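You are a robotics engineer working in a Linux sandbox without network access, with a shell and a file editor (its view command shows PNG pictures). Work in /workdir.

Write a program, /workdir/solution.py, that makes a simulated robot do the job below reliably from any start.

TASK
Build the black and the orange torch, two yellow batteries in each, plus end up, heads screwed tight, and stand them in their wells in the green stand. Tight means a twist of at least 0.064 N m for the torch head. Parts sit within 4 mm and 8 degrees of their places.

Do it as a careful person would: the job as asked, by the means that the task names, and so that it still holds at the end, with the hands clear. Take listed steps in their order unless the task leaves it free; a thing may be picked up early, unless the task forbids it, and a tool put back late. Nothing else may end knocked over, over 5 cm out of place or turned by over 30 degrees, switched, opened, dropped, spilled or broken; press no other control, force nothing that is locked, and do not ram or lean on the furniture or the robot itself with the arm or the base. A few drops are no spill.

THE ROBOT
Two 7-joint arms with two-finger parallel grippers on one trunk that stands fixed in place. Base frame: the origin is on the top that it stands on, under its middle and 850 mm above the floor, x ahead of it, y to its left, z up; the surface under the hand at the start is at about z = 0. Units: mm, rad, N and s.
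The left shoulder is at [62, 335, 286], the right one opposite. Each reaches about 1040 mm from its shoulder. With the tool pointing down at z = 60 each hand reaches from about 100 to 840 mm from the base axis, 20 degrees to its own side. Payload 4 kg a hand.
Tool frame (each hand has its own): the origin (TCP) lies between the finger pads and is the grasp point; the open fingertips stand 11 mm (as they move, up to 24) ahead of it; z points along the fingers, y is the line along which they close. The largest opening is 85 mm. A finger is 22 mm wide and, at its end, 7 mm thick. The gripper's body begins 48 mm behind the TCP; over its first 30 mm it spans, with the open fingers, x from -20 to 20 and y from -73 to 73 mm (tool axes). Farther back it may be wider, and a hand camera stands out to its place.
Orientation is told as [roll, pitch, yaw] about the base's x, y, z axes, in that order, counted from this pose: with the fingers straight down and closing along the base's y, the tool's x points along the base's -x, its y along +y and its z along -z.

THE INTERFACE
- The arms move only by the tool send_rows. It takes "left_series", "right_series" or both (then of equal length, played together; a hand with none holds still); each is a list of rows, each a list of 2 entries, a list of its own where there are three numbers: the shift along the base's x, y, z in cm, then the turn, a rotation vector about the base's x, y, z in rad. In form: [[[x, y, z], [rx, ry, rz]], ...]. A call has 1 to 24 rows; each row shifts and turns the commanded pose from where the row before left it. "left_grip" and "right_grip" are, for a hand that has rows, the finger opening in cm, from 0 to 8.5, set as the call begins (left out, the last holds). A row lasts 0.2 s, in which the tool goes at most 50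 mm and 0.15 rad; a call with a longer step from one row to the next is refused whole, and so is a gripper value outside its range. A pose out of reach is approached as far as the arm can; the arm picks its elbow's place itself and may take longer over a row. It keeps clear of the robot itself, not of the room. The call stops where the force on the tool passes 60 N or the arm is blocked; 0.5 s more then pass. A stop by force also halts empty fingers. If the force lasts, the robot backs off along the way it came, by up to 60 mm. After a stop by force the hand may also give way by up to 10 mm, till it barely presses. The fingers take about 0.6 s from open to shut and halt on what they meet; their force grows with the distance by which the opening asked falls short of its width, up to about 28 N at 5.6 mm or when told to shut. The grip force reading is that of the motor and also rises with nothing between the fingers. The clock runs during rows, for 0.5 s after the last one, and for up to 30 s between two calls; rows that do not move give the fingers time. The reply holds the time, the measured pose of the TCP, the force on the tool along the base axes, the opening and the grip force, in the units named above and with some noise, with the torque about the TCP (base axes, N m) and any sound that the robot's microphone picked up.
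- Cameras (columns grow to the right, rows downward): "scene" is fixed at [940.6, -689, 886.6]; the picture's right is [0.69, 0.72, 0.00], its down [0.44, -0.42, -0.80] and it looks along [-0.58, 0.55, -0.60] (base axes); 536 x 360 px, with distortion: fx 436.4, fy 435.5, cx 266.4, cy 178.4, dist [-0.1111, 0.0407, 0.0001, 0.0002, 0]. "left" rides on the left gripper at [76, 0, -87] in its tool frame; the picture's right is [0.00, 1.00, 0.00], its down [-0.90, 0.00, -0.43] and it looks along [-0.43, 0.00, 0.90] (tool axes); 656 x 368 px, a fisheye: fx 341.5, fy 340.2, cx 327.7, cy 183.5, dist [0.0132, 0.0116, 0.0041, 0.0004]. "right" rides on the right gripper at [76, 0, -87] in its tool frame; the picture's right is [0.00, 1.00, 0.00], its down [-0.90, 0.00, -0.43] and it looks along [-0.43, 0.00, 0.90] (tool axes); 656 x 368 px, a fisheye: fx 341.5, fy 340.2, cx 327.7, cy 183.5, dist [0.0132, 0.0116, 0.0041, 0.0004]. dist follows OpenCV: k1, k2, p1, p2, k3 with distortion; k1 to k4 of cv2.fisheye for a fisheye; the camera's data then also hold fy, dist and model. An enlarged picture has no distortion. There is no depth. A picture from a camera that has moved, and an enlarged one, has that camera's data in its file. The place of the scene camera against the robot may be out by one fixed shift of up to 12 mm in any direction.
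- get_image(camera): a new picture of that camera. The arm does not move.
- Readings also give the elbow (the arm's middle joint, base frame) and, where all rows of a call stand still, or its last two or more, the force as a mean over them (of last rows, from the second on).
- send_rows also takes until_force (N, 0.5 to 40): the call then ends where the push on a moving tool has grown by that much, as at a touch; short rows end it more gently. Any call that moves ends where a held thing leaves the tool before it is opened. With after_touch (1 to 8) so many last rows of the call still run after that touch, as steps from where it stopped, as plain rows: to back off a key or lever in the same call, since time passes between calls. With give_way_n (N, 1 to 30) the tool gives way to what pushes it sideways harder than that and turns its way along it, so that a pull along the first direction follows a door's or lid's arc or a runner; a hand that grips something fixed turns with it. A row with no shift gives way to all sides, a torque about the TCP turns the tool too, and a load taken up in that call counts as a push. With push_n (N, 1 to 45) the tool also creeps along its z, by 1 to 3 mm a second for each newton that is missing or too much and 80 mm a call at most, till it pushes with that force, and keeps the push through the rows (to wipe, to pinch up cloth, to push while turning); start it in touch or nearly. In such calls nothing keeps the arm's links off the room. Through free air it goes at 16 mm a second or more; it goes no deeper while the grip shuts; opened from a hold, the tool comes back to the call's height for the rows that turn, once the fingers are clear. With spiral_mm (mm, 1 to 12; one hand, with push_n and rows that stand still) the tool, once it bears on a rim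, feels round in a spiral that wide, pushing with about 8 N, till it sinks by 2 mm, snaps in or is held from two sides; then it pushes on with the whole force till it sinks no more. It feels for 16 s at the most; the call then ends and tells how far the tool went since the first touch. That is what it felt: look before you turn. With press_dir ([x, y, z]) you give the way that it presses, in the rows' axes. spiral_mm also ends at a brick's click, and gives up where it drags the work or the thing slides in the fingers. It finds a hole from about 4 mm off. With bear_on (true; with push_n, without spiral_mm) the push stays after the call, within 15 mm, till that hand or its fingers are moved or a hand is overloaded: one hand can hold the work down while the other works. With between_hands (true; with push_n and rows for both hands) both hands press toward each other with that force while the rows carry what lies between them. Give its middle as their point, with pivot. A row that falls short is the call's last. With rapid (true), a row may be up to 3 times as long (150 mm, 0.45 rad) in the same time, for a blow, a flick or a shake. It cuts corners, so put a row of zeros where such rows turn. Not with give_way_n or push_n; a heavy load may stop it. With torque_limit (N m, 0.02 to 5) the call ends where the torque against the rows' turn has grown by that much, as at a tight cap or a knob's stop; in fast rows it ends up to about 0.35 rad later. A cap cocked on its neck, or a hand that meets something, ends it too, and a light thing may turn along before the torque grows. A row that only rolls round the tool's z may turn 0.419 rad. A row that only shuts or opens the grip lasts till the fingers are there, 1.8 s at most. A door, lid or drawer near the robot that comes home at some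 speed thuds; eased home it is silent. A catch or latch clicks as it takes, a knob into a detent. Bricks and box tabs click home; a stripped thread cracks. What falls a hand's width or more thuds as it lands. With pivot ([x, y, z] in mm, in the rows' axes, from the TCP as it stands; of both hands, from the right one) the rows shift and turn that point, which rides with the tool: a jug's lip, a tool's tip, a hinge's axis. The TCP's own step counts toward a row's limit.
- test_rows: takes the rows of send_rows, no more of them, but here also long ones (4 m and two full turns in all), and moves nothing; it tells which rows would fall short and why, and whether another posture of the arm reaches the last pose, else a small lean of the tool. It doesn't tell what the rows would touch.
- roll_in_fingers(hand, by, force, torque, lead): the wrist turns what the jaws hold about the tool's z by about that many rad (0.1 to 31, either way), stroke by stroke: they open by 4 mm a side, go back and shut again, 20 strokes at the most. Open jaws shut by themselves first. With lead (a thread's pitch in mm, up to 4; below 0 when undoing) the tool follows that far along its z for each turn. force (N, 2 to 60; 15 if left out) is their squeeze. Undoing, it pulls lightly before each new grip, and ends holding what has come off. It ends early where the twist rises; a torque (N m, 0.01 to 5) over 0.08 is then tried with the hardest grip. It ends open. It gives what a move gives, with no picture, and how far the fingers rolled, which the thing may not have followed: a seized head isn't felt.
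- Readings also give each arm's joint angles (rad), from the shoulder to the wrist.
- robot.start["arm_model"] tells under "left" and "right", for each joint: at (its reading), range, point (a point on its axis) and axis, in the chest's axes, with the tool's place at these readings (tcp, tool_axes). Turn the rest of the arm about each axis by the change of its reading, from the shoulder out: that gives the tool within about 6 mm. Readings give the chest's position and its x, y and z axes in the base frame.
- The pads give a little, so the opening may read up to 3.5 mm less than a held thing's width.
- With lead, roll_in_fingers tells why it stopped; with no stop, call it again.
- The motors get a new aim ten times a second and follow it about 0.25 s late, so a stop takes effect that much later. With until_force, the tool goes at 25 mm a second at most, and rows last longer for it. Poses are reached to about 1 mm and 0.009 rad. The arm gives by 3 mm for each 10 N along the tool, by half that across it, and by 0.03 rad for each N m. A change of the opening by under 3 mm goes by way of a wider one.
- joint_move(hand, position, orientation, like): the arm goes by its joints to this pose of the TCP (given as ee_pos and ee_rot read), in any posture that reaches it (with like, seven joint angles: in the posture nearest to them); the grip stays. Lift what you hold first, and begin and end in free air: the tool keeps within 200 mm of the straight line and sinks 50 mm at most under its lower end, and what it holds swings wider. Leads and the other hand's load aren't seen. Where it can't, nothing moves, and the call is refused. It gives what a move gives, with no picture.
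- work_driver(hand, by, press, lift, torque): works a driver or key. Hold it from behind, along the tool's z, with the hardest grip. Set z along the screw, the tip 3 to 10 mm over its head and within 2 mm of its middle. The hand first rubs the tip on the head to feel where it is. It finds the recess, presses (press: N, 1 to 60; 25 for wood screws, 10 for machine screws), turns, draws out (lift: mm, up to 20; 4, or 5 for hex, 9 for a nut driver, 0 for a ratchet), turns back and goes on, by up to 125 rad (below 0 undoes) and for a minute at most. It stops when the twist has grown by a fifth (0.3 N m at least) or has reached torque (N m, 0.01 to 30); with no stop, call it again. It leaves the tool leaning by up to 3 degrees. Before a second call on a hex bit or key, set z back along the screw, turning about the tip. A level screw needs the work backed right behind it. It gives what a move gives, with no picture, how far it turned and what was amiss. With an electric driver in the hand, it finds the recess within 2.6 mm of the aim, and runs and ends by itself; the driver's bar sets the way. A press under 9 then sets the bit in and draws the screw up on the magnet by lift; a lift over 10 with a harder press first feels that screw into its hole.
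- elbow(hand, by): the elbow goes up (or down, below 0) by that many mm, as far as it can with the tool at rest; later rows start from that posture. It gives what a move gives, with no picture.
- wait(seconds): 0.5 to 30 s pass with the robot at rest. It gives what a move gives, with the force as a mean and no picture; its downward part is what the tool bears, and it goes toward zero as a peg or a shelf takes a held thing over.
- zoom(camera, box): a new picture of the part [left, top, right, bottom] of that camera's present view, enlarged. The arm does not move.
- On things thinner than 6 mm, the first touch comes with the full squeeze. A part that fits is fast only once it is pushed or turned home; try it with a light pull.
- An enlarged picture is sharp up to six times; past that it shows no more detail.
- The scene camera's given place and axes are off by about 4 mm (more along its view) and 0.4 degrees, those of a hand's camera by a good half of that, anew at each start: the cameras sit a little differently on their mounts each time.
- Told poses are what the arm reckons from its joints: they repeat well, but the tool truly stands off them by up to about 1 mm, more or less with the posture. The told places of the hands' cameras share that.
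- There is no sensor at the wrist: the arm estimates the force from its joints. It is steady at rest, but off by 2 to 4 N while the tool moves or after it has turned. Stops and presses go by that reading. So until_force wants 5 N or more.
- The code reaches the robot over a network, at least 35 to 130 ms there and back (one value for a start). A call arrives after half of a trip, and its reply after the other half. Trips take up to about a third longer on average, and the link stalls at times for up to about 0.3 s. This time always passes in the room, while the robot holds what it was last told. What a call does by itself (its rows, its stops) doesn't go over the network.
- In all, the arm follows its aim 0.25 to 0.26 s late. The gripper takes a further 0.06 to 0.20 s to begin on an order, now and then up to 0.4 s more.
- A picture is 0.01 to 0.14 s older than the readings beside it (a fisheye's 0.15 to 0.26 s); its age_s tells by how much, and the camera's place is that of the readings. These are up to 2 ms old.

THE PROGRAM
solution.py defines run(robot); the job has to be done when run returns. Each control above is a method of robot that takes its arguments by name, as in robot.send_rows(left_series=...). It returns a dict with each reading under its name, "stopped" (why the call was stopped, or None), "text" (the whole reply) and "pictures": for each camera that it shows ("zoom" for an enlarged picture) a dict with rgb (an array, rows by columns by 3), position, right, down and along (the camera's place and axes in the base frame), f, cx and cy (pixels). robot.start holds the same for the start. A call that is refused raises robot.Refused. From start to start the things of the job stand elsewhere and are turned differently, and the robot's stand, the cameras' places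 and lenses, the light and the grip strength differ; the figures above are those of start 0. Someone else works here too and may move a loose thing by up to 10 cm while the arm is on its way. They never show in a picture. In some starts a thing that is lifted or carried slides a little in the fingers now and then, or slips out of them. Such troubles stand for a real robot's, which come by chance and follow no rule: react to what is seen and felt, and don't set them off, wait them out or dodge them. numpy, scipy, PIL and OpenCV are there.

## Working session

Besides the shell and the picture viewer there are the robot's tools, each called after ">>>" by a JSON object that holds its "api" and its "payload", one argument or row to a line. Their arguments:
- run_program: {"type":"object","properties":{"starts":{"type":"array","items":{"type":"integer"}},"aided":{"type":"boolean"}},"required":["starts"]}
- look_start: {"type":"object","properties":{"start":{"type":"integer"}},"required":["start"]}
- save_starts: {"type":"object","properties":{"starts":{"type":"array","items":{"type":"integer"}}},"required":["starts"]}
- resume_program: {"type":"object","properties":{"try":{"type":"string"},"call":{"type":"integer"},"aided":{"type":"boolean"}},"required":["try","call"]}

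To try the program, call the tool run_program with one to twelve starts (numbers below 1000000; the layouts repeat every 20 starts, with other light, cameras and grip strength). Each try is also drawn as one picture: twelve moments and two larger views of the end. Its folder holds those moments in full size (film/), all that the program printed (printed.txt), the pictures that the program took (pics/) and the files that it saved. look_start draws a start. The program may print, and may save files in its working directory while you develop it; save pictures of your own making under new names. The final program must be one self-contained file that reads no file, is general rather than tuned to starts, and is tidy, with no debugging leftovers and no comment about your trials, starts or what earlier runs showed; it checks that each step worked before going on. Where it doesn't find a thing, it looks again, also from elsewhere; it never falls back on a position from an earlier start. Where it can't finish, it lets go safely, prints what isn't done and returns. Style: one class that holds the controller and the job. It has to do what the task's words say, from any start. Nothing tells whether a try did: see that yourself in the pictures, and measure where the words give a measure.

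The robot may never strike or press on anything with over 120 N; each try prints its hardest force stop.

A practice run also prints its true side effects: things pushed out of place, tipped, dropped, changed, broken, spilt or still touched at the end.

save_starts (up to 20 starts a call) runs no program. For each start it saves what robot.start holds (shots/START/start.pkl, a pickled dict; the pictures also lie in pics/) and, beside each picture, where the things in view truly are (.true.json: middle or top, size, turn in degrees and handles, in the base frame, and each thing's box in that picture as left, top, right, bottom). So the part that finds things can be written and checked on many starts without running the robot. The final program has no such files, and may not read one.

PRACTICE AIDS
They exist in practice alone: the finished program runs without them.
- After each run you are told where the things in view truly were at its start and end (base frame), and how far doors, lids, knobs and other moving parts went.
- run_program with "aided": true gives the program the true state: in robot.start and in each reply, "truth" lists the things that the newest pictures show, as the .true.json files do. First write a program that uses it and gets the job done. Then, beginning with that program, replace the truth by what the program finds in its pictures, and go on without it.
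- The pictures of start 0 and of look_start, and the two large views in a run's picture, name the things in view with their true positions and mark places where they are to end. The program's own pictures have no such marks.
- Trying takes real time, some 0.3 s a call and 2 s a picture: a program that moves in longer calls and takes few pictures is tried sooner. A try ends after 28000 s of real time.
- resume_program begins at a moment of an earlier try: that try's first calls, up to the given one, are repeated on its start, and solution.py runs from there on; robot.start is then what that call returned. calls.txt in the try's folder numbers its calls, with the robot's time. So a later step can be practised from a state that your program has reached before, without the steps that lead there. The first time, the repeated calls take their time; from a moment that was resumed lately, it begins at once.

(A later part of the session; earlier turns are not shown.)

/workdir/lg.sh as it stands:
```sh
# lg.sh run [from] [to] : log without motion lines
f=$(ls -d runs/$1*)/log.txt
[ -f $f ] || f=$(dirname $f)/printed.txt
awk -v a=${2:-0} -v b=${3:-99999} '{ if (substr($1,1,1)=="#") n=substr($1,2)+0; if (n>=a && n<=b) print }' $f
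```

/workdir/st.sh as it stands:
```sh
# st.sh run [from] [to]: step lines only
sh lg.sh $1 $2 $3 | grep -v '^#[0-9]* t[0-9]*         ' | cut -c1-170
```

```bash
cd /workdir && sh lg.sh 017_start60 56 116 | grep -v "plan_grasp" | cut -c1-190
```

```text
#56 t63         send l n8 p[489.9, 224.2, 121.3] F[3.7, -4.8, -1.8] w46.4 g0.0 e26 q[0.4, 0.5, 0.2, 1.8, -0.1, 0.8, -1.1]  
#56 t63    examine left <yellow battery [489.82 223.87  50.  ] [-0. -0.  1.]>
#57 t63       fit yellow battery top [493.44 230.33  50.01] axis [-0.  0.  1.] share 0.91 n 135
#57 t63       fit yellow battery top [494.35 231.79  -0.02] axis [ 0. -0. -1.] share 0.79 n 70
#57 t63     key None
#57 t63     = <grasp left [493.44 230.33  51.  ] z[ 0.  0. -1.] x[0.5  0.87 0.  ] o46.0 True>
#58 t64         send l n2 p[493.9, 230.1, 82.7] F[2.2, -5.8, -2.1] w46.4 g0.0 e26 q  
#59 t65         send l n1 p[493.5, 230.3, 83.2] F[2.4, -6.0, -2.0] w46.4 g0.0 e26 q  
#60 t66         send l n1 p[493.7, 230.8, 83.1] F[1.7, -6.5, -2.1] w46.4 g0.1 e27 q  
#61 t66         send l n1 p[492.6, 229.5, 83.3] F[2.0, -5.1, -2.1] w46.4 g0.2 e28 q  
#62 t69         send l n9 p[493.6, 230.8, 50.8] F[2.2, 0.4, 1.8] w46.4 g0.1 e25 q[0.3, 0.7, 0.2, 1.9, -0.2, 0.6, -1.1] {'until_force': 7} 
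#62 t69    take left <yellow battery [493.44 230.33  50.  ] [-0. -0.  1.]> <yellow battery [493.44 230.33  50.  ] [-0. -0.  1.]>
#63 t70         send l n1 p[493.6, 230.8, 50.7] F[2.2, 0.3, 1.7] w0.0 g36.0 e25 q {'left_grip': 0.0} 
#64 t71         send l n1 p[493.6, 230.8, 50.7] F[2.4, 0.2, 1.5] w46.1 g0.1 e25 q {'left_grip': 4.6} 
#64 t71     = False
#65 t72         send l n3 p[493.6, 230.7, 86.1] F[1.7, 0.6, -0.3] w46.1 g0.0 e26 q  
the left hand missed the yellow battery
#65 t72   pick <yellow battery [493.44 230.33  50.  ] [-0. -0.  1.]> <seat black rim [342.65 263.69 222.39]>
#65 t72     = <grasp left [493.44 230.33  51.  ] z[ 0.  0. -1.] x[0.5  0.87 0.  ] o46.0 True>
#66 t73         send l n2 p[493.3, 230.4, 121.4] F[0.6, -1.4, -0.7] w46.1 g0.0 e28 q  
#66 t73    examine left <yellow battery [493.44 230.33  50.  ] [-0. -0.  1.]>
#67 t73       fit yellow battery top [477.76 215.    49.99] axis [-0. -0.  1.] share 0.10 n 145
#67 t73       fit yellow battery top [505.46 214.73   0.01] axis [ 0.  0. -1.] share 0.00 n 74
the yellow battery is not where it was
#67 t73   pick <yellow battery None [-0. -0.  1.]> <seat black rim [342.65 263.69 222.39]>
#67 t73    search [<yellow battery None [-0. -0.  1.]>]
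#68 t73     recognise left [262. 348.  25.] [<yellow battery None [-0. -0.  1.]>] 16
#69 t73      = False
#70 t77         send l n10 p[449.8, 211.8, 178.0] F[0.7, -4.1, -0.1] w46.1 g0.1 e17 q[0.2, 0.4, -0.1, 1.8, 0.1, 0.9, -0.2]  
#71 t79         send l n10 p[404.6, 191.7, 238.0] F[-1.1, -0.1, -0.7] w46.1 g0.0 e37 q[0.1, 0.2, -0.4, 1.8, 0.1, 1.1, 1.0]  
#72 t81         join l n0 p[404.7, 191.8, 237.6] F[-0.9, -0.5, 1.2] w46.1 g0.0 e8 q[0.4, 0.2, -0.0, 1.8, 0.0, 1.1, 1.1]  
#73 t84         send l n10 p[362.4, 173.7, 295.0] F[0.7, 3.6, 1.2] w46.1 g0.0 e13 q[0.3, 0.1, -0.2, 1.8, 0.0, 1.2, 2.2]  
#74 t84     recognise left [228. 398.  25.] [<yellow battery None [-0. -0.  1.]>] 16
#75 t84      = False
#75 t84     recognise left [234. 370.  25.] [<yellow battery None [-0. -0.  1.]>] 16
#76 t84      = False
#76 t84     recognise left [244. 342.  25.] [<yellow battery None [-0. -0.  1.]>] 16
#77 t84      = False
#77 t84     recognise left [494. 302.  25.] [<yellow battery None [-0. -0.  1.]>] 16
#78 t84       fit yellow battery top [503.45 315.56  49.17] axis [-0. -0.  1.] share 0.93 n 56
#78 t84       fit yellow battery top [499.53 312.66  -0.47] axis [ 0.  0. -1.] share 0.95 n 42
#78 t84      = True
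#78 t84     = <grasp left [502.91 315.12  51.  ] z[ 0.  0. -1.] x[-0.5  -0.87 -0.  ] o46.0 True>
#79 t88         send l n8 p[503.2, 315.9, 119.6] F[0.0, 2.5, 3.0] w46.1 g0.1 e1 q[0.1, 0.5, 0.0, 1.8, -0.0, 0.8, 2.1]  
#79 t88    examine left <yellow battery [502.91 315.12  50.  ] [-0. -0.  1.]>
#80 t88       fit yellow battery top [503.68 315.81  50.  ] axis [-0. -0.  1.] share 0.96 n 137
#80 t88       fit yellow battery top [502.77 314.27  -0.02] axis [ 0.  0. -1.] share 0.74 n 72
#80 t88     key None
#80 t88     = <grasp left [503.68 315.81  51.  ] z[ 0.  0. -1.] x[-0.5  -0.87 -0.  ] o46.0 True>
#81 t89         send l n2 p[503.0, 315.2, 83.8] F[0.2, 3.3, 2.8] w46.1 g0.1 e2 q  
#82 t90         send l n1 p[503.9, 315.5, 83.6] F[1.4, 3.6, 1.4] w46.1 g0.0 e1 q  
#83 t92         send l n9 p[503.5, 315.4, 50.6] F[-0.9, -1.6, 1.7] w46.1 g0.2 e4 q[0.0, 0.7, 0.0, 1.8, -0.0, 0.6, 2.1] {'until_force': 7} 
#83 t92    take left <yellow battery [503.68 315.81  50.  ] [-0. -0.  1.]> <yellow battery [503.68 315.81  50.  ] [-0. -0.  1.]>
#84 t94         send l n1 p[503.6, 315.4, 50.7] F[-0.4, -1.5, 1.7] w26.0 g44.6 e4 q {'left_grip': 0.0} 
#84 t94     = True
#85 t95         send l n3 p[503.3, 315.6, 86.4] F[0.1, -1.3, -2.3] w16.8 g2.3 e5 q  
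#86 t97         wait l n0 p[503.6, 315.8, 85.9] F[-0.2, -0.8, -1.5] w0.0 g32.4 e4 q[0.0, 0.6, 0.0, 1.8, -0.0, 0.7, 2.1] {'seconds': 2} 
#86 t97         wait r n0 p[279.9, -579.8, 299.0] F[-6.1, 4.4, 3.0] w85.2 g0.0 e107 q[-3.0, -0.3, -1.8, 1.8, -0.3, 1.3, 1.7] {'seconds': 2} 
the yellow battery slipped from the left hand
#86 t97   pick <yellow battery [503.68 315.81  50.  ] [-0. -0.  1.]> <seat black rim [342.65 263.69 222.39]>
#86 t97     = <grasp left [503.68 315.81  51.  ] z[ 0.  0. -1.] x[-0.5  -0.87 -0.  ] o46.0 True>
#87 t98         send l n1 p[503.6, 315.8, 85.9] F[-0.2, -1.0, -1.4] w46.4 g0.0 e4 q {'left_grip': 4.6} 
#88 t100         send l n2 p[504.1, 315.8, 120.8] F[-2.7, -0.8, -0.9] w46.4 g0.0 e1 q  
#88 t100    examine left <yellow battery [503.68 315.81  50.  ] [-0. -0.  1.]>
#89 t100       fit yellow battery top [490.81 325.93  50.  ] axis [-0. -0.  1.] share 0.18 n 139
#89 t100       fit yellow battery top [487.25 330.7    0.  ] axis [ 0.  0. -1.] share 0.22 n 74
the yellow battery is not where it was
#89 t100   pick <yellow battery None [-0. -0.  1.]> <seat black rim [342.65 263.69 222.39]>
#89 t100    search [<yellow battery None [-0. -0.  1.]>]
#90 t100     recognise left [470. 332.  25.] [<yellow battery None [-0. -0.  1.]>] 16
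#91 t100       fit yellow battery top [497.48 320.47  12.3 ] axis [ 0.85 -0.53  0.02] share 0.99 n 122
#91 t100      = True
#91 t100     = <grasp left [498.96 319.54  25.57] z[-0.58  0.37 -0.72] x[ 0.61 -0.39 -0.69] o46.0 True>
#92 t102         send l n7 p[501.5, 317.0, 107.4] F[-1.3, -3.2, -1.5] w46.4 g0.0 e47 q[0.3, 0.8, 0.3, 1.4, -0.0, 1.3, 1.3]  
#93 t104         send l n7 p[497.9, 320.2, 95.1] F[-1.5, -3.9, -2.2] w46.4 g0.0 e85 q[0.4, 1.1, 0.6, 1.1, -0.1, 1.7, 0.6]  
#94 t106         join l n0 p[498.3, 319.9, 95.2] F[-2.4, -2.6, -2.2] w46.4 g0.0 e6 q[0.2, 1.1, 0.0, 1.1, 0.2, 1.7, 0.3]  
#94 t106    examine left <yellow battery [497.48 320.47  12.3 ] [ 0.85 -0.53  0.02]>
#95 t106       fit yellow battery top [497.08 320.98  12.74] axis [ 0.85 -0.52  0.01] share 0.66 n 151
#95 t106       fit yellow battery top [448.16 350.96  11.85] axis [-0.85  0.52 -0.01] share 0.99 n 82
#95 t106     key None
#95 t106     = <grasp left [458.39 344.7   25.46] z[ 0.01 -0.01 -1.  ] x[ 0.85 -0.52  0.01] o46.0 True>
#96 t109         send l n8 p[457.9, 344.3, 59.5] F[-1.5, -4.9, -1.7] w46.4 g0.0 e30 q[-0.1, 0.6, -0.1, 2.0, 0.1, 0.6, 0.4]  
#97 t110         send l n1 p[458.1, 345.6, 59.3] F[-1.4, -4.5, -0.6] w46.4 g0.1 e32 q  
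#98 t110         send l n1 p[458.6, 344.7, 59.3] F[-1.7, -4.5, -1.6] w46.4 g0.0 e30 q  
#99 t111         send l n1 p[458.6, 344.7, 59.3] F[-1.4, -3.6, -1.1] w46.4 g0.1 e31 q  
#100 t114         send l n9 p[458.6, 344.8, 25.1] F[1.7, -1.6, -0.5] w46.4 g0.0 e30 q[-0.1, 0.7, -0.1, 2.0, 0.2, 0.4, 0.4] {'until_force': 7} 
#100 t114    take left <yellow battery [448.16 350.96  11.85] [-0.85  0.52 -0.01]> <yellow battery [448.16 350.96  11.85] [-0.85  0.52 -0.01]>
#101 t115         send l n1 p[458.5, 344.8, 25.1] F[1.8, -1.4, -0.7] w25.7 g45.1 e30 q {'left_grip': 0.0} 
#101 t115     = True
#102 t116         send l n3 p[458.7, 344.8, 60.2] F[1.7, -1.3, -1.5] w25.7 g44.9 e32 q  
#102 t116   insert left <seat black rim [342.65 263.69 222.39]>
#103 t119         send l n12 p[401.6, 344.3, 244.7] F[-0.2, -1.1, -1.2] w25.7 g44.9 e7 q[0.1, 0.0, -0.3, 2.3, 0.8, 0.8, 0.5]  
#104 t122         send l n12 p[338.1, 245.2, 296.4] F[-0.2, 1.9, 0.4] w25.7 g45.3 e99 q[1.1, 0.8, -0.4, 2.3, 1.0, 1.9, 0.0]  
#105 t124         join l n0 p[338.2, 245.2, 296.5] F[-1.7, 1.2, 1.0] w25.7 g44.2 e12 q[1.4, 0.7, -0.0, 2.3, 1.0, 1.7, 0.2]  
#105 t124    gauge left
#106 t124       fit yellow battery top [348.68 253.28 308.32] axis [ 0.07 -0.12  0.99] share 0.94 n 66
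#106 t124     = True
#106 t124     hold <yellow battery [-11.52  -0.16  13.5 ] [-1.  0. -0.]> None
#107 t124       fit black rim top [342.35 263.89 222.44] axis [ 0.07 -0.12  0.99] share 0.00 n 31
the black rim is not to be seen
#107 t124   insert left <seat black rim [342.65 263.69 222.39]>
#108 t125         send l n2 p[338.4, 245.4, 297.4] F[-2.2, 1.0, 0.5] w25.7 g45.0 e12 q  
#108 t125    gauge left
#109 t125       fit yellow battery top [349.12 253.58 309.48] axis [ 0.07 -0.12  0.99] share 0.97 n 66
#109 t125     = True
#109 t125     hold <yellow battery [-11.76  -0.24  13.77] [-1.    0.   -0.01]> None
#110 t125       fit black rim top [344.64 265.84 222.51] axis [ 0.07 -0.12  0.99] share 0.03 n 38
the black rim is not to be seen
#110 t125   set_down left <seat black rim [342.65 263.69 222.39]>
there is no room to set the yellow battery down
#110 t125   set_down left <seat black rim [342.65 263.69 222.39]>
there is no room to set the yellow battery down
#110 t125   set_down left <seat black rim [342.65 263.69 222.39]>
there is no room to set the yellow battery down
#110 t125   set_down left <seat black rim [342.65 263.69 222.39]>
there is no room to set the yellow battery down
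#110 t125   set_down left <seat black rim [342.65 263.69 222.39]>
there is no room to set the yellow battery down
#110 t125   set_down left <seat black rim [342.65 263.69 222.39]>
there is no room to set the yellow battery down
#110 t125   set_down left <seat black rim [342.65 263.69 222.39]>
there is no room to set the yellow battery down
Stopped: the yellow battery could not be put into the black rim. Not done: load the black barrel; screw on the black head; stand the black torch in its well; put the orange barrel in the tub
#110 t125 withdraw
#110 t125  set_down left
there is no room to set the yellow battery down
#111 t130         send l n10 p[324.2, 392.3, 300.3] F[0.1, -1.4, -1.8] w25.7 g45.0 e30 q[1.0, -0.3, 0.2, 2.5, 1.0, 1.2, 0.2]  
#112 t132         send l n9 p[309.1, 460.8, 300.3] F[2.3, -1.7, -2.1] w25.7 g44.9 e149 q[0.7, -0.5, 0.5, 2.3, 0.8, 1.1, -0.2]  
#113 t135         join l n0 p[308.9, 460.7, 300.4] F[1.4, -2.2, -0.3] w25.7 g45.3 e8 q[-0.1, -0.4, 0.0, 2.3, 0.4, 0.8, 0.2]  
#114 t138         send l n9 p[280.2, 580.8, 299.5] F[0.4, -2.5, -1.9] w25.7 g44.7 e11 q[-0.4, 0.1, 0.5, 1.8, -0.0, 1.3, 0.3]  
#115 t140         join l n0 p[280.4, 581.2, 299.2] F[0.9, -0.2, -3.0] w25.7 g44.7 e3 q[-0.8, 0.1, 0.1, 1.8, 0.0, 1.3, 0.2]  
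#115 t140 END cpu 14
```

```bash
cd /workdir && sh st.sh 017_start52 183 215 | cut -c1-190; sh lg.sh 017_start52 188 192 | cut -c1-220
```

```text
#183 t290       fit orange barrel top [  45.97 -109.96  121.92] axis [0. 0. 1.] share 0.93 n 215
#183 t290       fit orange barrel top [  46.12 -110.07   -0.12] axis [-0. -0. -1.] share 0.57 n 149
#183 t290     key [ 0.91 -0.42 -0.  ]
#183 t290    plan_grasp <orange barrel [  46.   -109.91  122.  ] [0. 0. 1.]> <seat tube [392.01 214.78 209.13]>
#183 t290     = <grasp right [  46.   -109.9   124.32] z[-0.13 -0.23 -0.97] x[ 0.48  0.84 -0.26] o53.0 True>
#186 t294    take right <orange barrel [  46.   -109.91  122.  ] [0. 0. 1.]> <orange barrel [  46.   -109.91  122.  ] [0. 0. 1.]>
#187 t295     = True
#188 t297   insert right <seat tube [392.01 214.78 209.13]>
the orange barrel slipped from the right hand
#191 t303   sits <orange barrel None [0. 0. 1.]> <seat tube [392.01 214.78 209.13]> 108.00
#191 t303    confirm <orange barrel [393.01 213.1  222.99] [ 0.07 -0.12  0.99]>
#193 t305       fit orange rim top [395.24 214.07 222.95] axis [ 0.07 -0.12  0.99] share 0.13 n 61
#195 t308       fit orange rim top [394.75 215.31 223.13] axis [ 0.07 -0.12  0.99] share 0.16 n 69
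#198 t312       fit orange rim top [391.76 214.9  223.3 ] axis [ 0.07 -0.12  0.99] share 0.07 n 106
#198 t312     = False
#198 t312    = False
#198 t312   pick <orange barrel None [ 0.07 -0.12  0.99]> <seat tube [392.01 214.78 209.13]>
#198 t312    search [<orange barrel None [ 0.07 -0.12  0.99]>]
#199 t312     recognise right [292.  32.  25.] [<orange barrel None [ 0.07 -0.12  0.99]>] 16
#200 t312       fit orange barrel top [340.87  31.34  16.92] axis [ 1.    0.05 -0.  ] share 0.74 n 149
#200 t312      = True
#200 t312    plan_grasp <orange barrel [340.87  31.34  16.92] [ 1.    0.05 -0.  ]> <seat tube [392.01 214.78 209.13]>
no hand can grip the orange barrel
#200 t312   pick <orange barrel None [ 1.    0.05 -0.  ]> <seat tube [392.01 214.78 209.13]>
#200 t312    search [<orange barrel None [ 1.    0.05 -0.  ]>]
#201 t312     recognise right [282.  32.  25.] [<orange barrel None [ 1.    0.05 -0.  ]>] 16
#202 t312       fit orange barrel top [341.21  30.96  16.92] axis [ 1.    0.05 -0.01] share 0.68 n 149
#202 t312      = True
#202 t312    plan_grasp <orange barrel [341.21  30.96  16.92] [ 1.    0.05 -0.01]> <seat tube [392.01 214.78 209.13]>
no hand can grip the orange barrel
#202 t312   pick <orange barrel None [ 1.    0.05 -0.01]> <seat tube [392.01 214.78 209.13]>
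#202 t312    search [<orange barrel None [ 1.    0.05 -0.01]>]
#203 t312     recognise right [284.  32.  25.] [<orange barrel None [ 1.    0.05 -0.01]>] 16
#204 t312       fit orange barrel top [341.27  30.77  16.97] axis [ 1.    0.05 -0.01] share 0.72 n 149
#204 t312      = False
#204 t312     recognise right [256.  30.  25.] [<orange barrel None [ 1.    0.05 -0.01]>] 16
#205 t312       fit orange barrel top [341.14  30.93  16.85] axis [ 1.    0.05 -0.  ] share 0.68 n 149
#205 t312      = False
#205 t312     recognise right [312.  36.  25.] [<orange barrel None [ 1.    0.05 -0.01]>] 16
#206 t312       fit orange barrel top [341.28  31.2   17.03] axis [ 1.    0.05 -0.01] share 0.72 n 149
#206 t312      = False
#206 t312     recognise right [228.  28.  25.] [<orange barrel None [ 1.    0.05 -0.01]>] 16
#207 t312       fit orange barrel top [340.93  31.79  16.78] axis [ 1.    0.06 -0.  ] share 0.64 n 149
#207 t312      = False
#207 t312     recognise right [340.  34.  25.] [<orange barrel None [ 1.    0.05 -0.01]>] 16
#208 t312       fit orange barrel top [341.27  30.78  17.06] axis [ 1.    0.05 -0.  ] share 0.72 n 149
#208 t312      = False
#208 t312     recognise right [672. 728.  25.] [<orange barrel None [ 1.    0.05 -0.01]>] 16
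#209 t312       fit orange barrel top [690.74 768.91 122.01] axis [-0. -0.  1.] share 0.60 n 38
#209 t312       fit orange barrel top [689.54 768.53  -0.03] axis [ 0.  0. -1.] share 0.60 n 39
#209 t312      = False
#212 t322     recognise right [228.  26.  25.] [<orange barrel None [ 1.    0.05 -0.01]>] 16
#213 t322       fit orange barrel top [217.99  22.52  16.51] axis [-1.   -0.06  0.02] share 0.83 n 146
#213 t322      = False
#213 t322     recognise right [256.  30.  25.] [<orange barrel None [ 1.    0.05 -0.01]>] 16
#214 t322       fit orange barrel top [217.99  22.55  16.49] axis [-1.   -0.06  0.02] share 0.84 n 146
#214 t322      = False
#188 t297         send r n3 p[46.0, -109.8, 159.1] F[0.6, -0.3, -1.5] w32.8 g35.8 e10 q  
#188 t297   insert right <seat tube [392.01 214.78 209.13]>
#189 t299         send r n11 p[202.8, 5.2, 317.1] F[-1.0, -1.4, 2.1] w32.0 g0.0 e4 q[1.2, 0.2, 0.2, 1.7, -0.2, 1.4, -1.2]  
#190 t301         send r n11 p[235.2, 29.8, 343.7] F[0.3, -1.4, 0.7] w0.0 g28.0 e12 q[1.2, 0.2, 0.3, 1.5, -0.2, 1.4, -1.3]  STOP stopped in row 4 (right hand): the held thing left the tool; the commanded pose is now the 
#190 t301         >> ['heard: thud, thud']
#191 t303         wait l n0 p[279.9, 578.9, 300.0] F[-0.2, -0.1, 0.2] w64.4 g0.2 e3 q[-0.6, 0.1, 0.3, 1.8, -0.0, 1.3, 2.0] {'seconds': 2} 
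#191 t303         wait r n0 p[234.5, 29.8, 343.1] F[0.5, -1.1, 0.8] w0.0 g27.8 e12 q[1.2, 0.2, 0.3, 1.5, -0.2, 1.4, -1.3] {'seconds': 2} 
the orange barrel slipped from the right hand
#191 t303   sits <orange barrel None [0. 0. 1.]> <seat tube [392.01 214.78 209.13]> 108.00
#191 t303    confirm <orange barrel [393.01 213.1  222.99] [ 0.07 -0.12  0.99]>
#192 t305         send r n7 p[397.7, 199.2, 291.2] F[-1.1, -0.5, 2.0] w0.0 g28.1 e25 q[1.1, 0.7, 0.3, 1.0, -0.3, 1.3, -1.1]  
```

```bash
cd /workdir && ls && wc -l src/*.py && cat src/a_head.py
```

```text
core.py
dev
final.py
lg.sh
mk.sh
mk2.sh
mkdev.sh
mockall.sh
mont.py
pics
runs
shots
solution.py
src
src_bak1
st.sh
start0
tl.py
v
  211 src/a_head.py
  388 src/b_vision.py
  382 src/c_control.py
  251 src/d_find.py
  388 src/e_job.py
    4 src/f_run.py
 1624 total
"""Builds the black and the orange torch and stands them in their wells.

Each torch is built in the bench's slotted tube, which keeps the barrel from turning while the head is screwed on.
All parts are round, and are measured by laying their outlines on the edges in the hand cameras' pictures.
Lengths are in mm, angles in rad, and places in the base frame unless told otherwise.
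"""
from dataclasses import dataclass, field, replace

import cv2
import numpy as np
from scipy.optimize import least_squares
from scipy.spatial.transform import Rotation, Slerp

UP = np.array([0.0, 0.0, 1.0])
TOOL_DOWN = np.diag([-1.0, 1.0, -1.0])
HANDS = ('left', 'right')
OTHER = {'left': 'right', 'right': 'left'}
SIDE = {'left': 1.0, 'right': -1.0}
STILL = [[0.0, 0.0, 0.0], [0.0, 0.0, 0.0]]
ROLL_LIMIT = 2.6
TWIST = 0.2                                     # N m, with which the heads are tightened

# Radius and length of the parts, and how far the fingers reach down them.
SIZES = {'battery': (13.0, 50.0), 'barrel': (16.5, 122.0), 'head': (21.3, 30.0), 'torch': (21.3, 142.0)}
FINGER_REACH = 23.0

# Colour planes in which edges are sought.
LIGHT, YELLOW, ORANGE = range(3)

# Outlines, from the middle of the top face. A row is (kind, radius, level, plane, sign). 'side' is the pair of
# flanks, down to a further level; 'end' the silhouette of an end; 'band' a line round the wall; 'ring' a circle on
# an end face, or as deep in a recess as told, with the radius of its mouth; 'near' a ring's half toward the camera;
# and 'hint' such a half of the tube round the part, which helps to find it but not to measure it. The sign tells
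# whether the plane rises or falls outward (for a band: toward the foot); 0 is either.
OUTLINES = {
    'yellow battery': [('ring', 12.55, -1.0, LIGHT, -1), ('side', 12.9, -10.0, YELLOW, -1, -46.0),
                       ('band', 12.7, -8.4, YELLOW, 1), ('band', 12.7, -48.4, YELLOW, -1)],
    'black well': [('ring', 19.4, 0.0, LIGHT, -1), ('ring', 27.0, 0.0, LIGHT, 1)],
    'orange well': [('ring', 19.3, 0.0, ORANGE, 1), ('ring', 27.0, 0.0, ORANGE, -1)],
    'tube': [('ring', 17.35, 0.0, LIGHT, 1), ('end', 20.7, 0.0, LIGHT, -1)],
}
for name, paint, fall, border in (('black', LIGHT, 1, 0), ('orange', ORANGE, -1, -1)):
    OUTLINES[name + ' rim'] = [('ring', 14.05, 0.0, LIGHT, 1), ('end', 16.35, -1.1, paint, fall),
                               ('hint', 17.35, -14.0, LIGHT, 1)]
    OUTLINES[name + ' barrel'] = OUTLINES[name + ' rim'][:2] + [
        ('side', 16.4, -4.0, paint, fall, -118.0), ('end', 16.3, -122.0, paint, fall)]
    OUTLINES[name + ' lens'] = [('near', 18.7, -0.1, paint, -fall), ('ring', 18.75, -1.2, paint, -fall, 1.0, 18.7),
                                ('end', 21.2, 0.0, paint, border), ('side', 21.6, -8.0, paint, border, -24.0)]
    OUTLINES[name + ' head'] = OUTLINES[name + ' lens'] + [
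        ('end', 20.7, -30.0, paint, border), ('ring', 17.0, -30.0, LIGHT, 0),
        ('ring', 12.45, -19.6, LIGHT, 1, 10.4, 16.3), ('ring', 3.0, -25.9, LIGHT, -1, 4.0, 16.3)]
    OUTLINES[name + ' torch'] = OUTLINES[name + ' lens'] + [
        ('side', 16.4, -45.0, paint, fall, -138.0), ('end', 16.3, -142.0, paint, fall)]

# The bench's fixed furniture, from the middle of the green stand, with y from the orange well to the black one.
WELL_SPACING, WELL_TOP, WELL_DEPTH = 84.0, 40.0, 34.0
TUBE_MOUTH, TUBE_AXIS, TUBE_DEPTH = (-54.2, 490.8, 208.4), (0.07, -0.12, 0.99), 108.0
NEST = (-72.5, 403.0, 36.0)
# Boxes (x, y, half x, half y, turn, top) to keep clear of.
FURNITURE = np.array([
    (0, 0, 33, 84, 0, 40),            # green stand
    (-72, 451, 56, 111, 0, 36),       # fixture plate
    (-115, 471, 16, 38, 0.75, 75),    # its sensor
    (-64, 508, 32, 34, 0, 150),       # tube, with its leads
    (-56, 494, 22, 24, 0, 208),
    (-17, 226, 50, 82, -0.73, 36),    # second fixture
    (-88, 251, 15, 24, 0.75, 58),
    (-40, 268, 14, 14, 0, 80),
    (44, 178, 14, 14, 0, 80),
    (168, 221, 50, 76, 0, 55),        # bulb fixture
    (87, 128, 23, 23, 0, 452),        # lamp post
    (87, 128, 31, 30, 0, 250),
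    (135, 175, 26, 32, 0, 310),
    (108, -114, 38, 135, 0, 42),      # rack and its torches
    (105, -147, 23, 88, 0, 151),
    (-150, -44, 85, 62, 0, 15),       # tray and its batteries
    (-150, -47, 67, 44, 0, 55),
    (-35, -194, 22, 86, 0, 40),       # spare bulbs
    (-180, -194, 52, 66, 0, 55),      # battery tester
    (-150, -440, 65, 55, 0, 70),      # meters and supply
    (110, -380, 75, 80, 0, 80),
    (20, 1010, 100, 120, 0, 150),
    (-160, 560, 35, 290, 0, 1),       # cables
    (55, 385, 25, 20, 0, 1),
], float)

# The robot's own mast and arm mounts, as such boxes in the base frame.
MAST = np.array([(0, 0, 50, 30, 0, 42), (0, 0, 30, 50, 0, 42), (0, 0, 40, 40, 0, 60), (-16, 0, 90, 26, 0, 115),
                 (-5, 0, 25, 20, 0, 250), (-45, 0, 30, 20, 0, 480), (-95, 0, 40, 20, 0, 900)], float)
MOUNTS = np.array([(60, 330, 44, 44, 0, 330), (60, -330, 44, 44, 0, 330)], float)

# Spheres that cover an arm's links: the shares of wrist, elbow and shoulder in the centre, and the radius.
ARM = np.array([(0.85, 0.15, 0, 62), (0.68, 0.32, 0, 62), (0.51, 0.49, 0, 64), (0.34, 0.66, 0, 68), (0.17, 0.83, 0, 72),
                (0, 1, 0, 76), (0, 0.82, 0.18, 74), (0, 0.64, 0.36, 72), (0, 0.46, 0.54, 72)])


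# Geometry

def norm(v):
    return np.linalg.norm(v, axis=-1)


def unit(v):
    v = np.asarray(v, float)
    return v / (norm(v)[..., None] + 1e-12)


def dot(a, b):
    return np.sum(a * b, axis=-1)


def aside(v, axis):
    """The part of v that is square to axis."""
    return v - axis * dot(v, axis)[..., None]


def across(v, axis):
    return unit(aside(v, axis))


def turn(vector):
    return Rotation.from_rotvec(vector).as_matrix()


def frame(z, x):
    """The axes (as columns) with this z, and x as near to the given one as may be."""
    z = unit(z)
    x = across(np.asarray(x, float), z)
    return np.stack(np.broadcast_arrays(x, np.cross(z, x), z), axis=-1)


def square_to(axis):
    """Two unit vectors that are square to axis and to each other; the second is level."""
    return frame(axis, UP if abs(axis[2]) < 0.95 else [1.0, 0.0, 0.0]).T[:2]


def around(axis, count):
    """So many unit vectors, evenly spread round an axis."""
    angles = np.arange(count) * 2 * np.pi / count
    return np.column_stack([np.cos(angles), np.sin(angles)]) @ square_to(axis)


def angle(a, b):
    return np.arccos(np.clip(dot(unit(a), unit(b)), -1, 1))


def angle_about(axis, a, b):
    """The angle by which a must turn about axis to point toward b."""
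    a, b = aside(a, axis), aside(b, axis)
    return np.arctan2(dot(np.cross(a, b), axis), dot(a, b))


def swing(a, b):
    """The least rotation that takes direction a to direction b."""
    return turn(unit(np.cross(a, b)) * angle(a, b))


def grid(*spans, step):
    """All shifts on a grid that reaches as far as each of these vectors, both ways."""
    shifts = np.zeros((1, 3))
    for span in spans:
        count = int(norm(span) / step)
        shifts = (shifts[:, None] + np.outer(np.arange(-count, count + 1) * step, unit(span))).reshape(-1, 3)
    return shifts


def fingertip(opening):
    """How far ahead of the TCP the fingertips stand at this opening."""
    return np.interp(opening, [0, 26, 45, 65, 85], [24.5, 24.0, 22.0, 18.0, 11.0])


def hand_spheres(opening):
    """Spheres (x, y, z, radius), in the tool frame, that cover the hand."""
    half, tip = opening / 2, fingertip(opening)
    finger = [(x, half + 4, tip - 4, 4.5) for x in (-7, 7)]
    finger += [(x, half + 6.5, tip - z, 7) for x in (-5, 5) for z in (13, 24, 35)]
    finger += [(x, half + 17, tip - 52, 12) for x in (-6, 6)]
    finger += [(0, half / 2 + 33, -52, 18), (0, half / 5 + 47, -72, 18), (0, 18, -75, 27)]
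    body = [(0, 0, -112, 40), (-38, 0, -90, 21), (-38, 0, -112, 21), (81, 0, -96, 24), (55, 0, -112, 16),
            (60, 24, -155, 30), (60, -24, -155, 30)] + [(0, 0, z, 46) for z in (-155, -195, -235, -275)]
    return np.array(finger + [(x, -y, z, r) for x, y, z, r in finger] + body + [(0, 0, -310, 58)], float)


def placed(spheres, position, axes):
    """Spheres of the tool frame, at tool poses (..., 3) and (..., 3, 3)."""
    centres = position[..., None, :] + spheres[:, :3] @ np.swapaxes(axes, -1, -2)
    return np.concatenate([centres, np.broadcast_to(spheres[:, 3:], centres.shape[:-1] + (1,))], axis=-1)


def beyond_boxes(points, boxes):
    """How far each point lies beyond each box along its three axes: (3, ..., boxes)."""
    dx, dy = points[..., 0, None] - boxes[:, 0], points[..., 1, None] - boxes[:, 1]
    cos, sin = np.cos(boxes[:, 4]), np.sin(boxes[:, 4])
    return np.stack([np.abs(cos * dx + sin * dy) - boxes[:, 2], np.abs(cos * dy - sin * dx) - boxes[:, 3],
                     points[..., 2, None] - boxes[:, 5]])


def box_gaps(spheres, boxes):
    """For each set of spheres (..., n, 4) the least gap to boxes that stand on the bench."""
    out = beyond_boxes(spheres, boxes)
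    gaps = np.sqrt(np.sum(np.maximum(out, 0) ** 2, axis=0)) + np.minimum(out.max(axis=0), 0)
    return (gaps.min(axis=-1) - spheres[..., 3]).min(axis=-1)


def sphere_gaps(spheres, others):
    """For each set of spheres (..., n, 4) the least gap to the other spheres (m, 4)."""
    a, b = spheres[..., :3], others[:, :3]
    gaps = np.sqrt(np.maximum(dot(a, a)[..., None] - 2 * a @ b.T + dot(b, b), 0)) - others[:, 3]
    return (gaps.min(axis=-1) - spheres[..., 3]).min(axis=-1)
```

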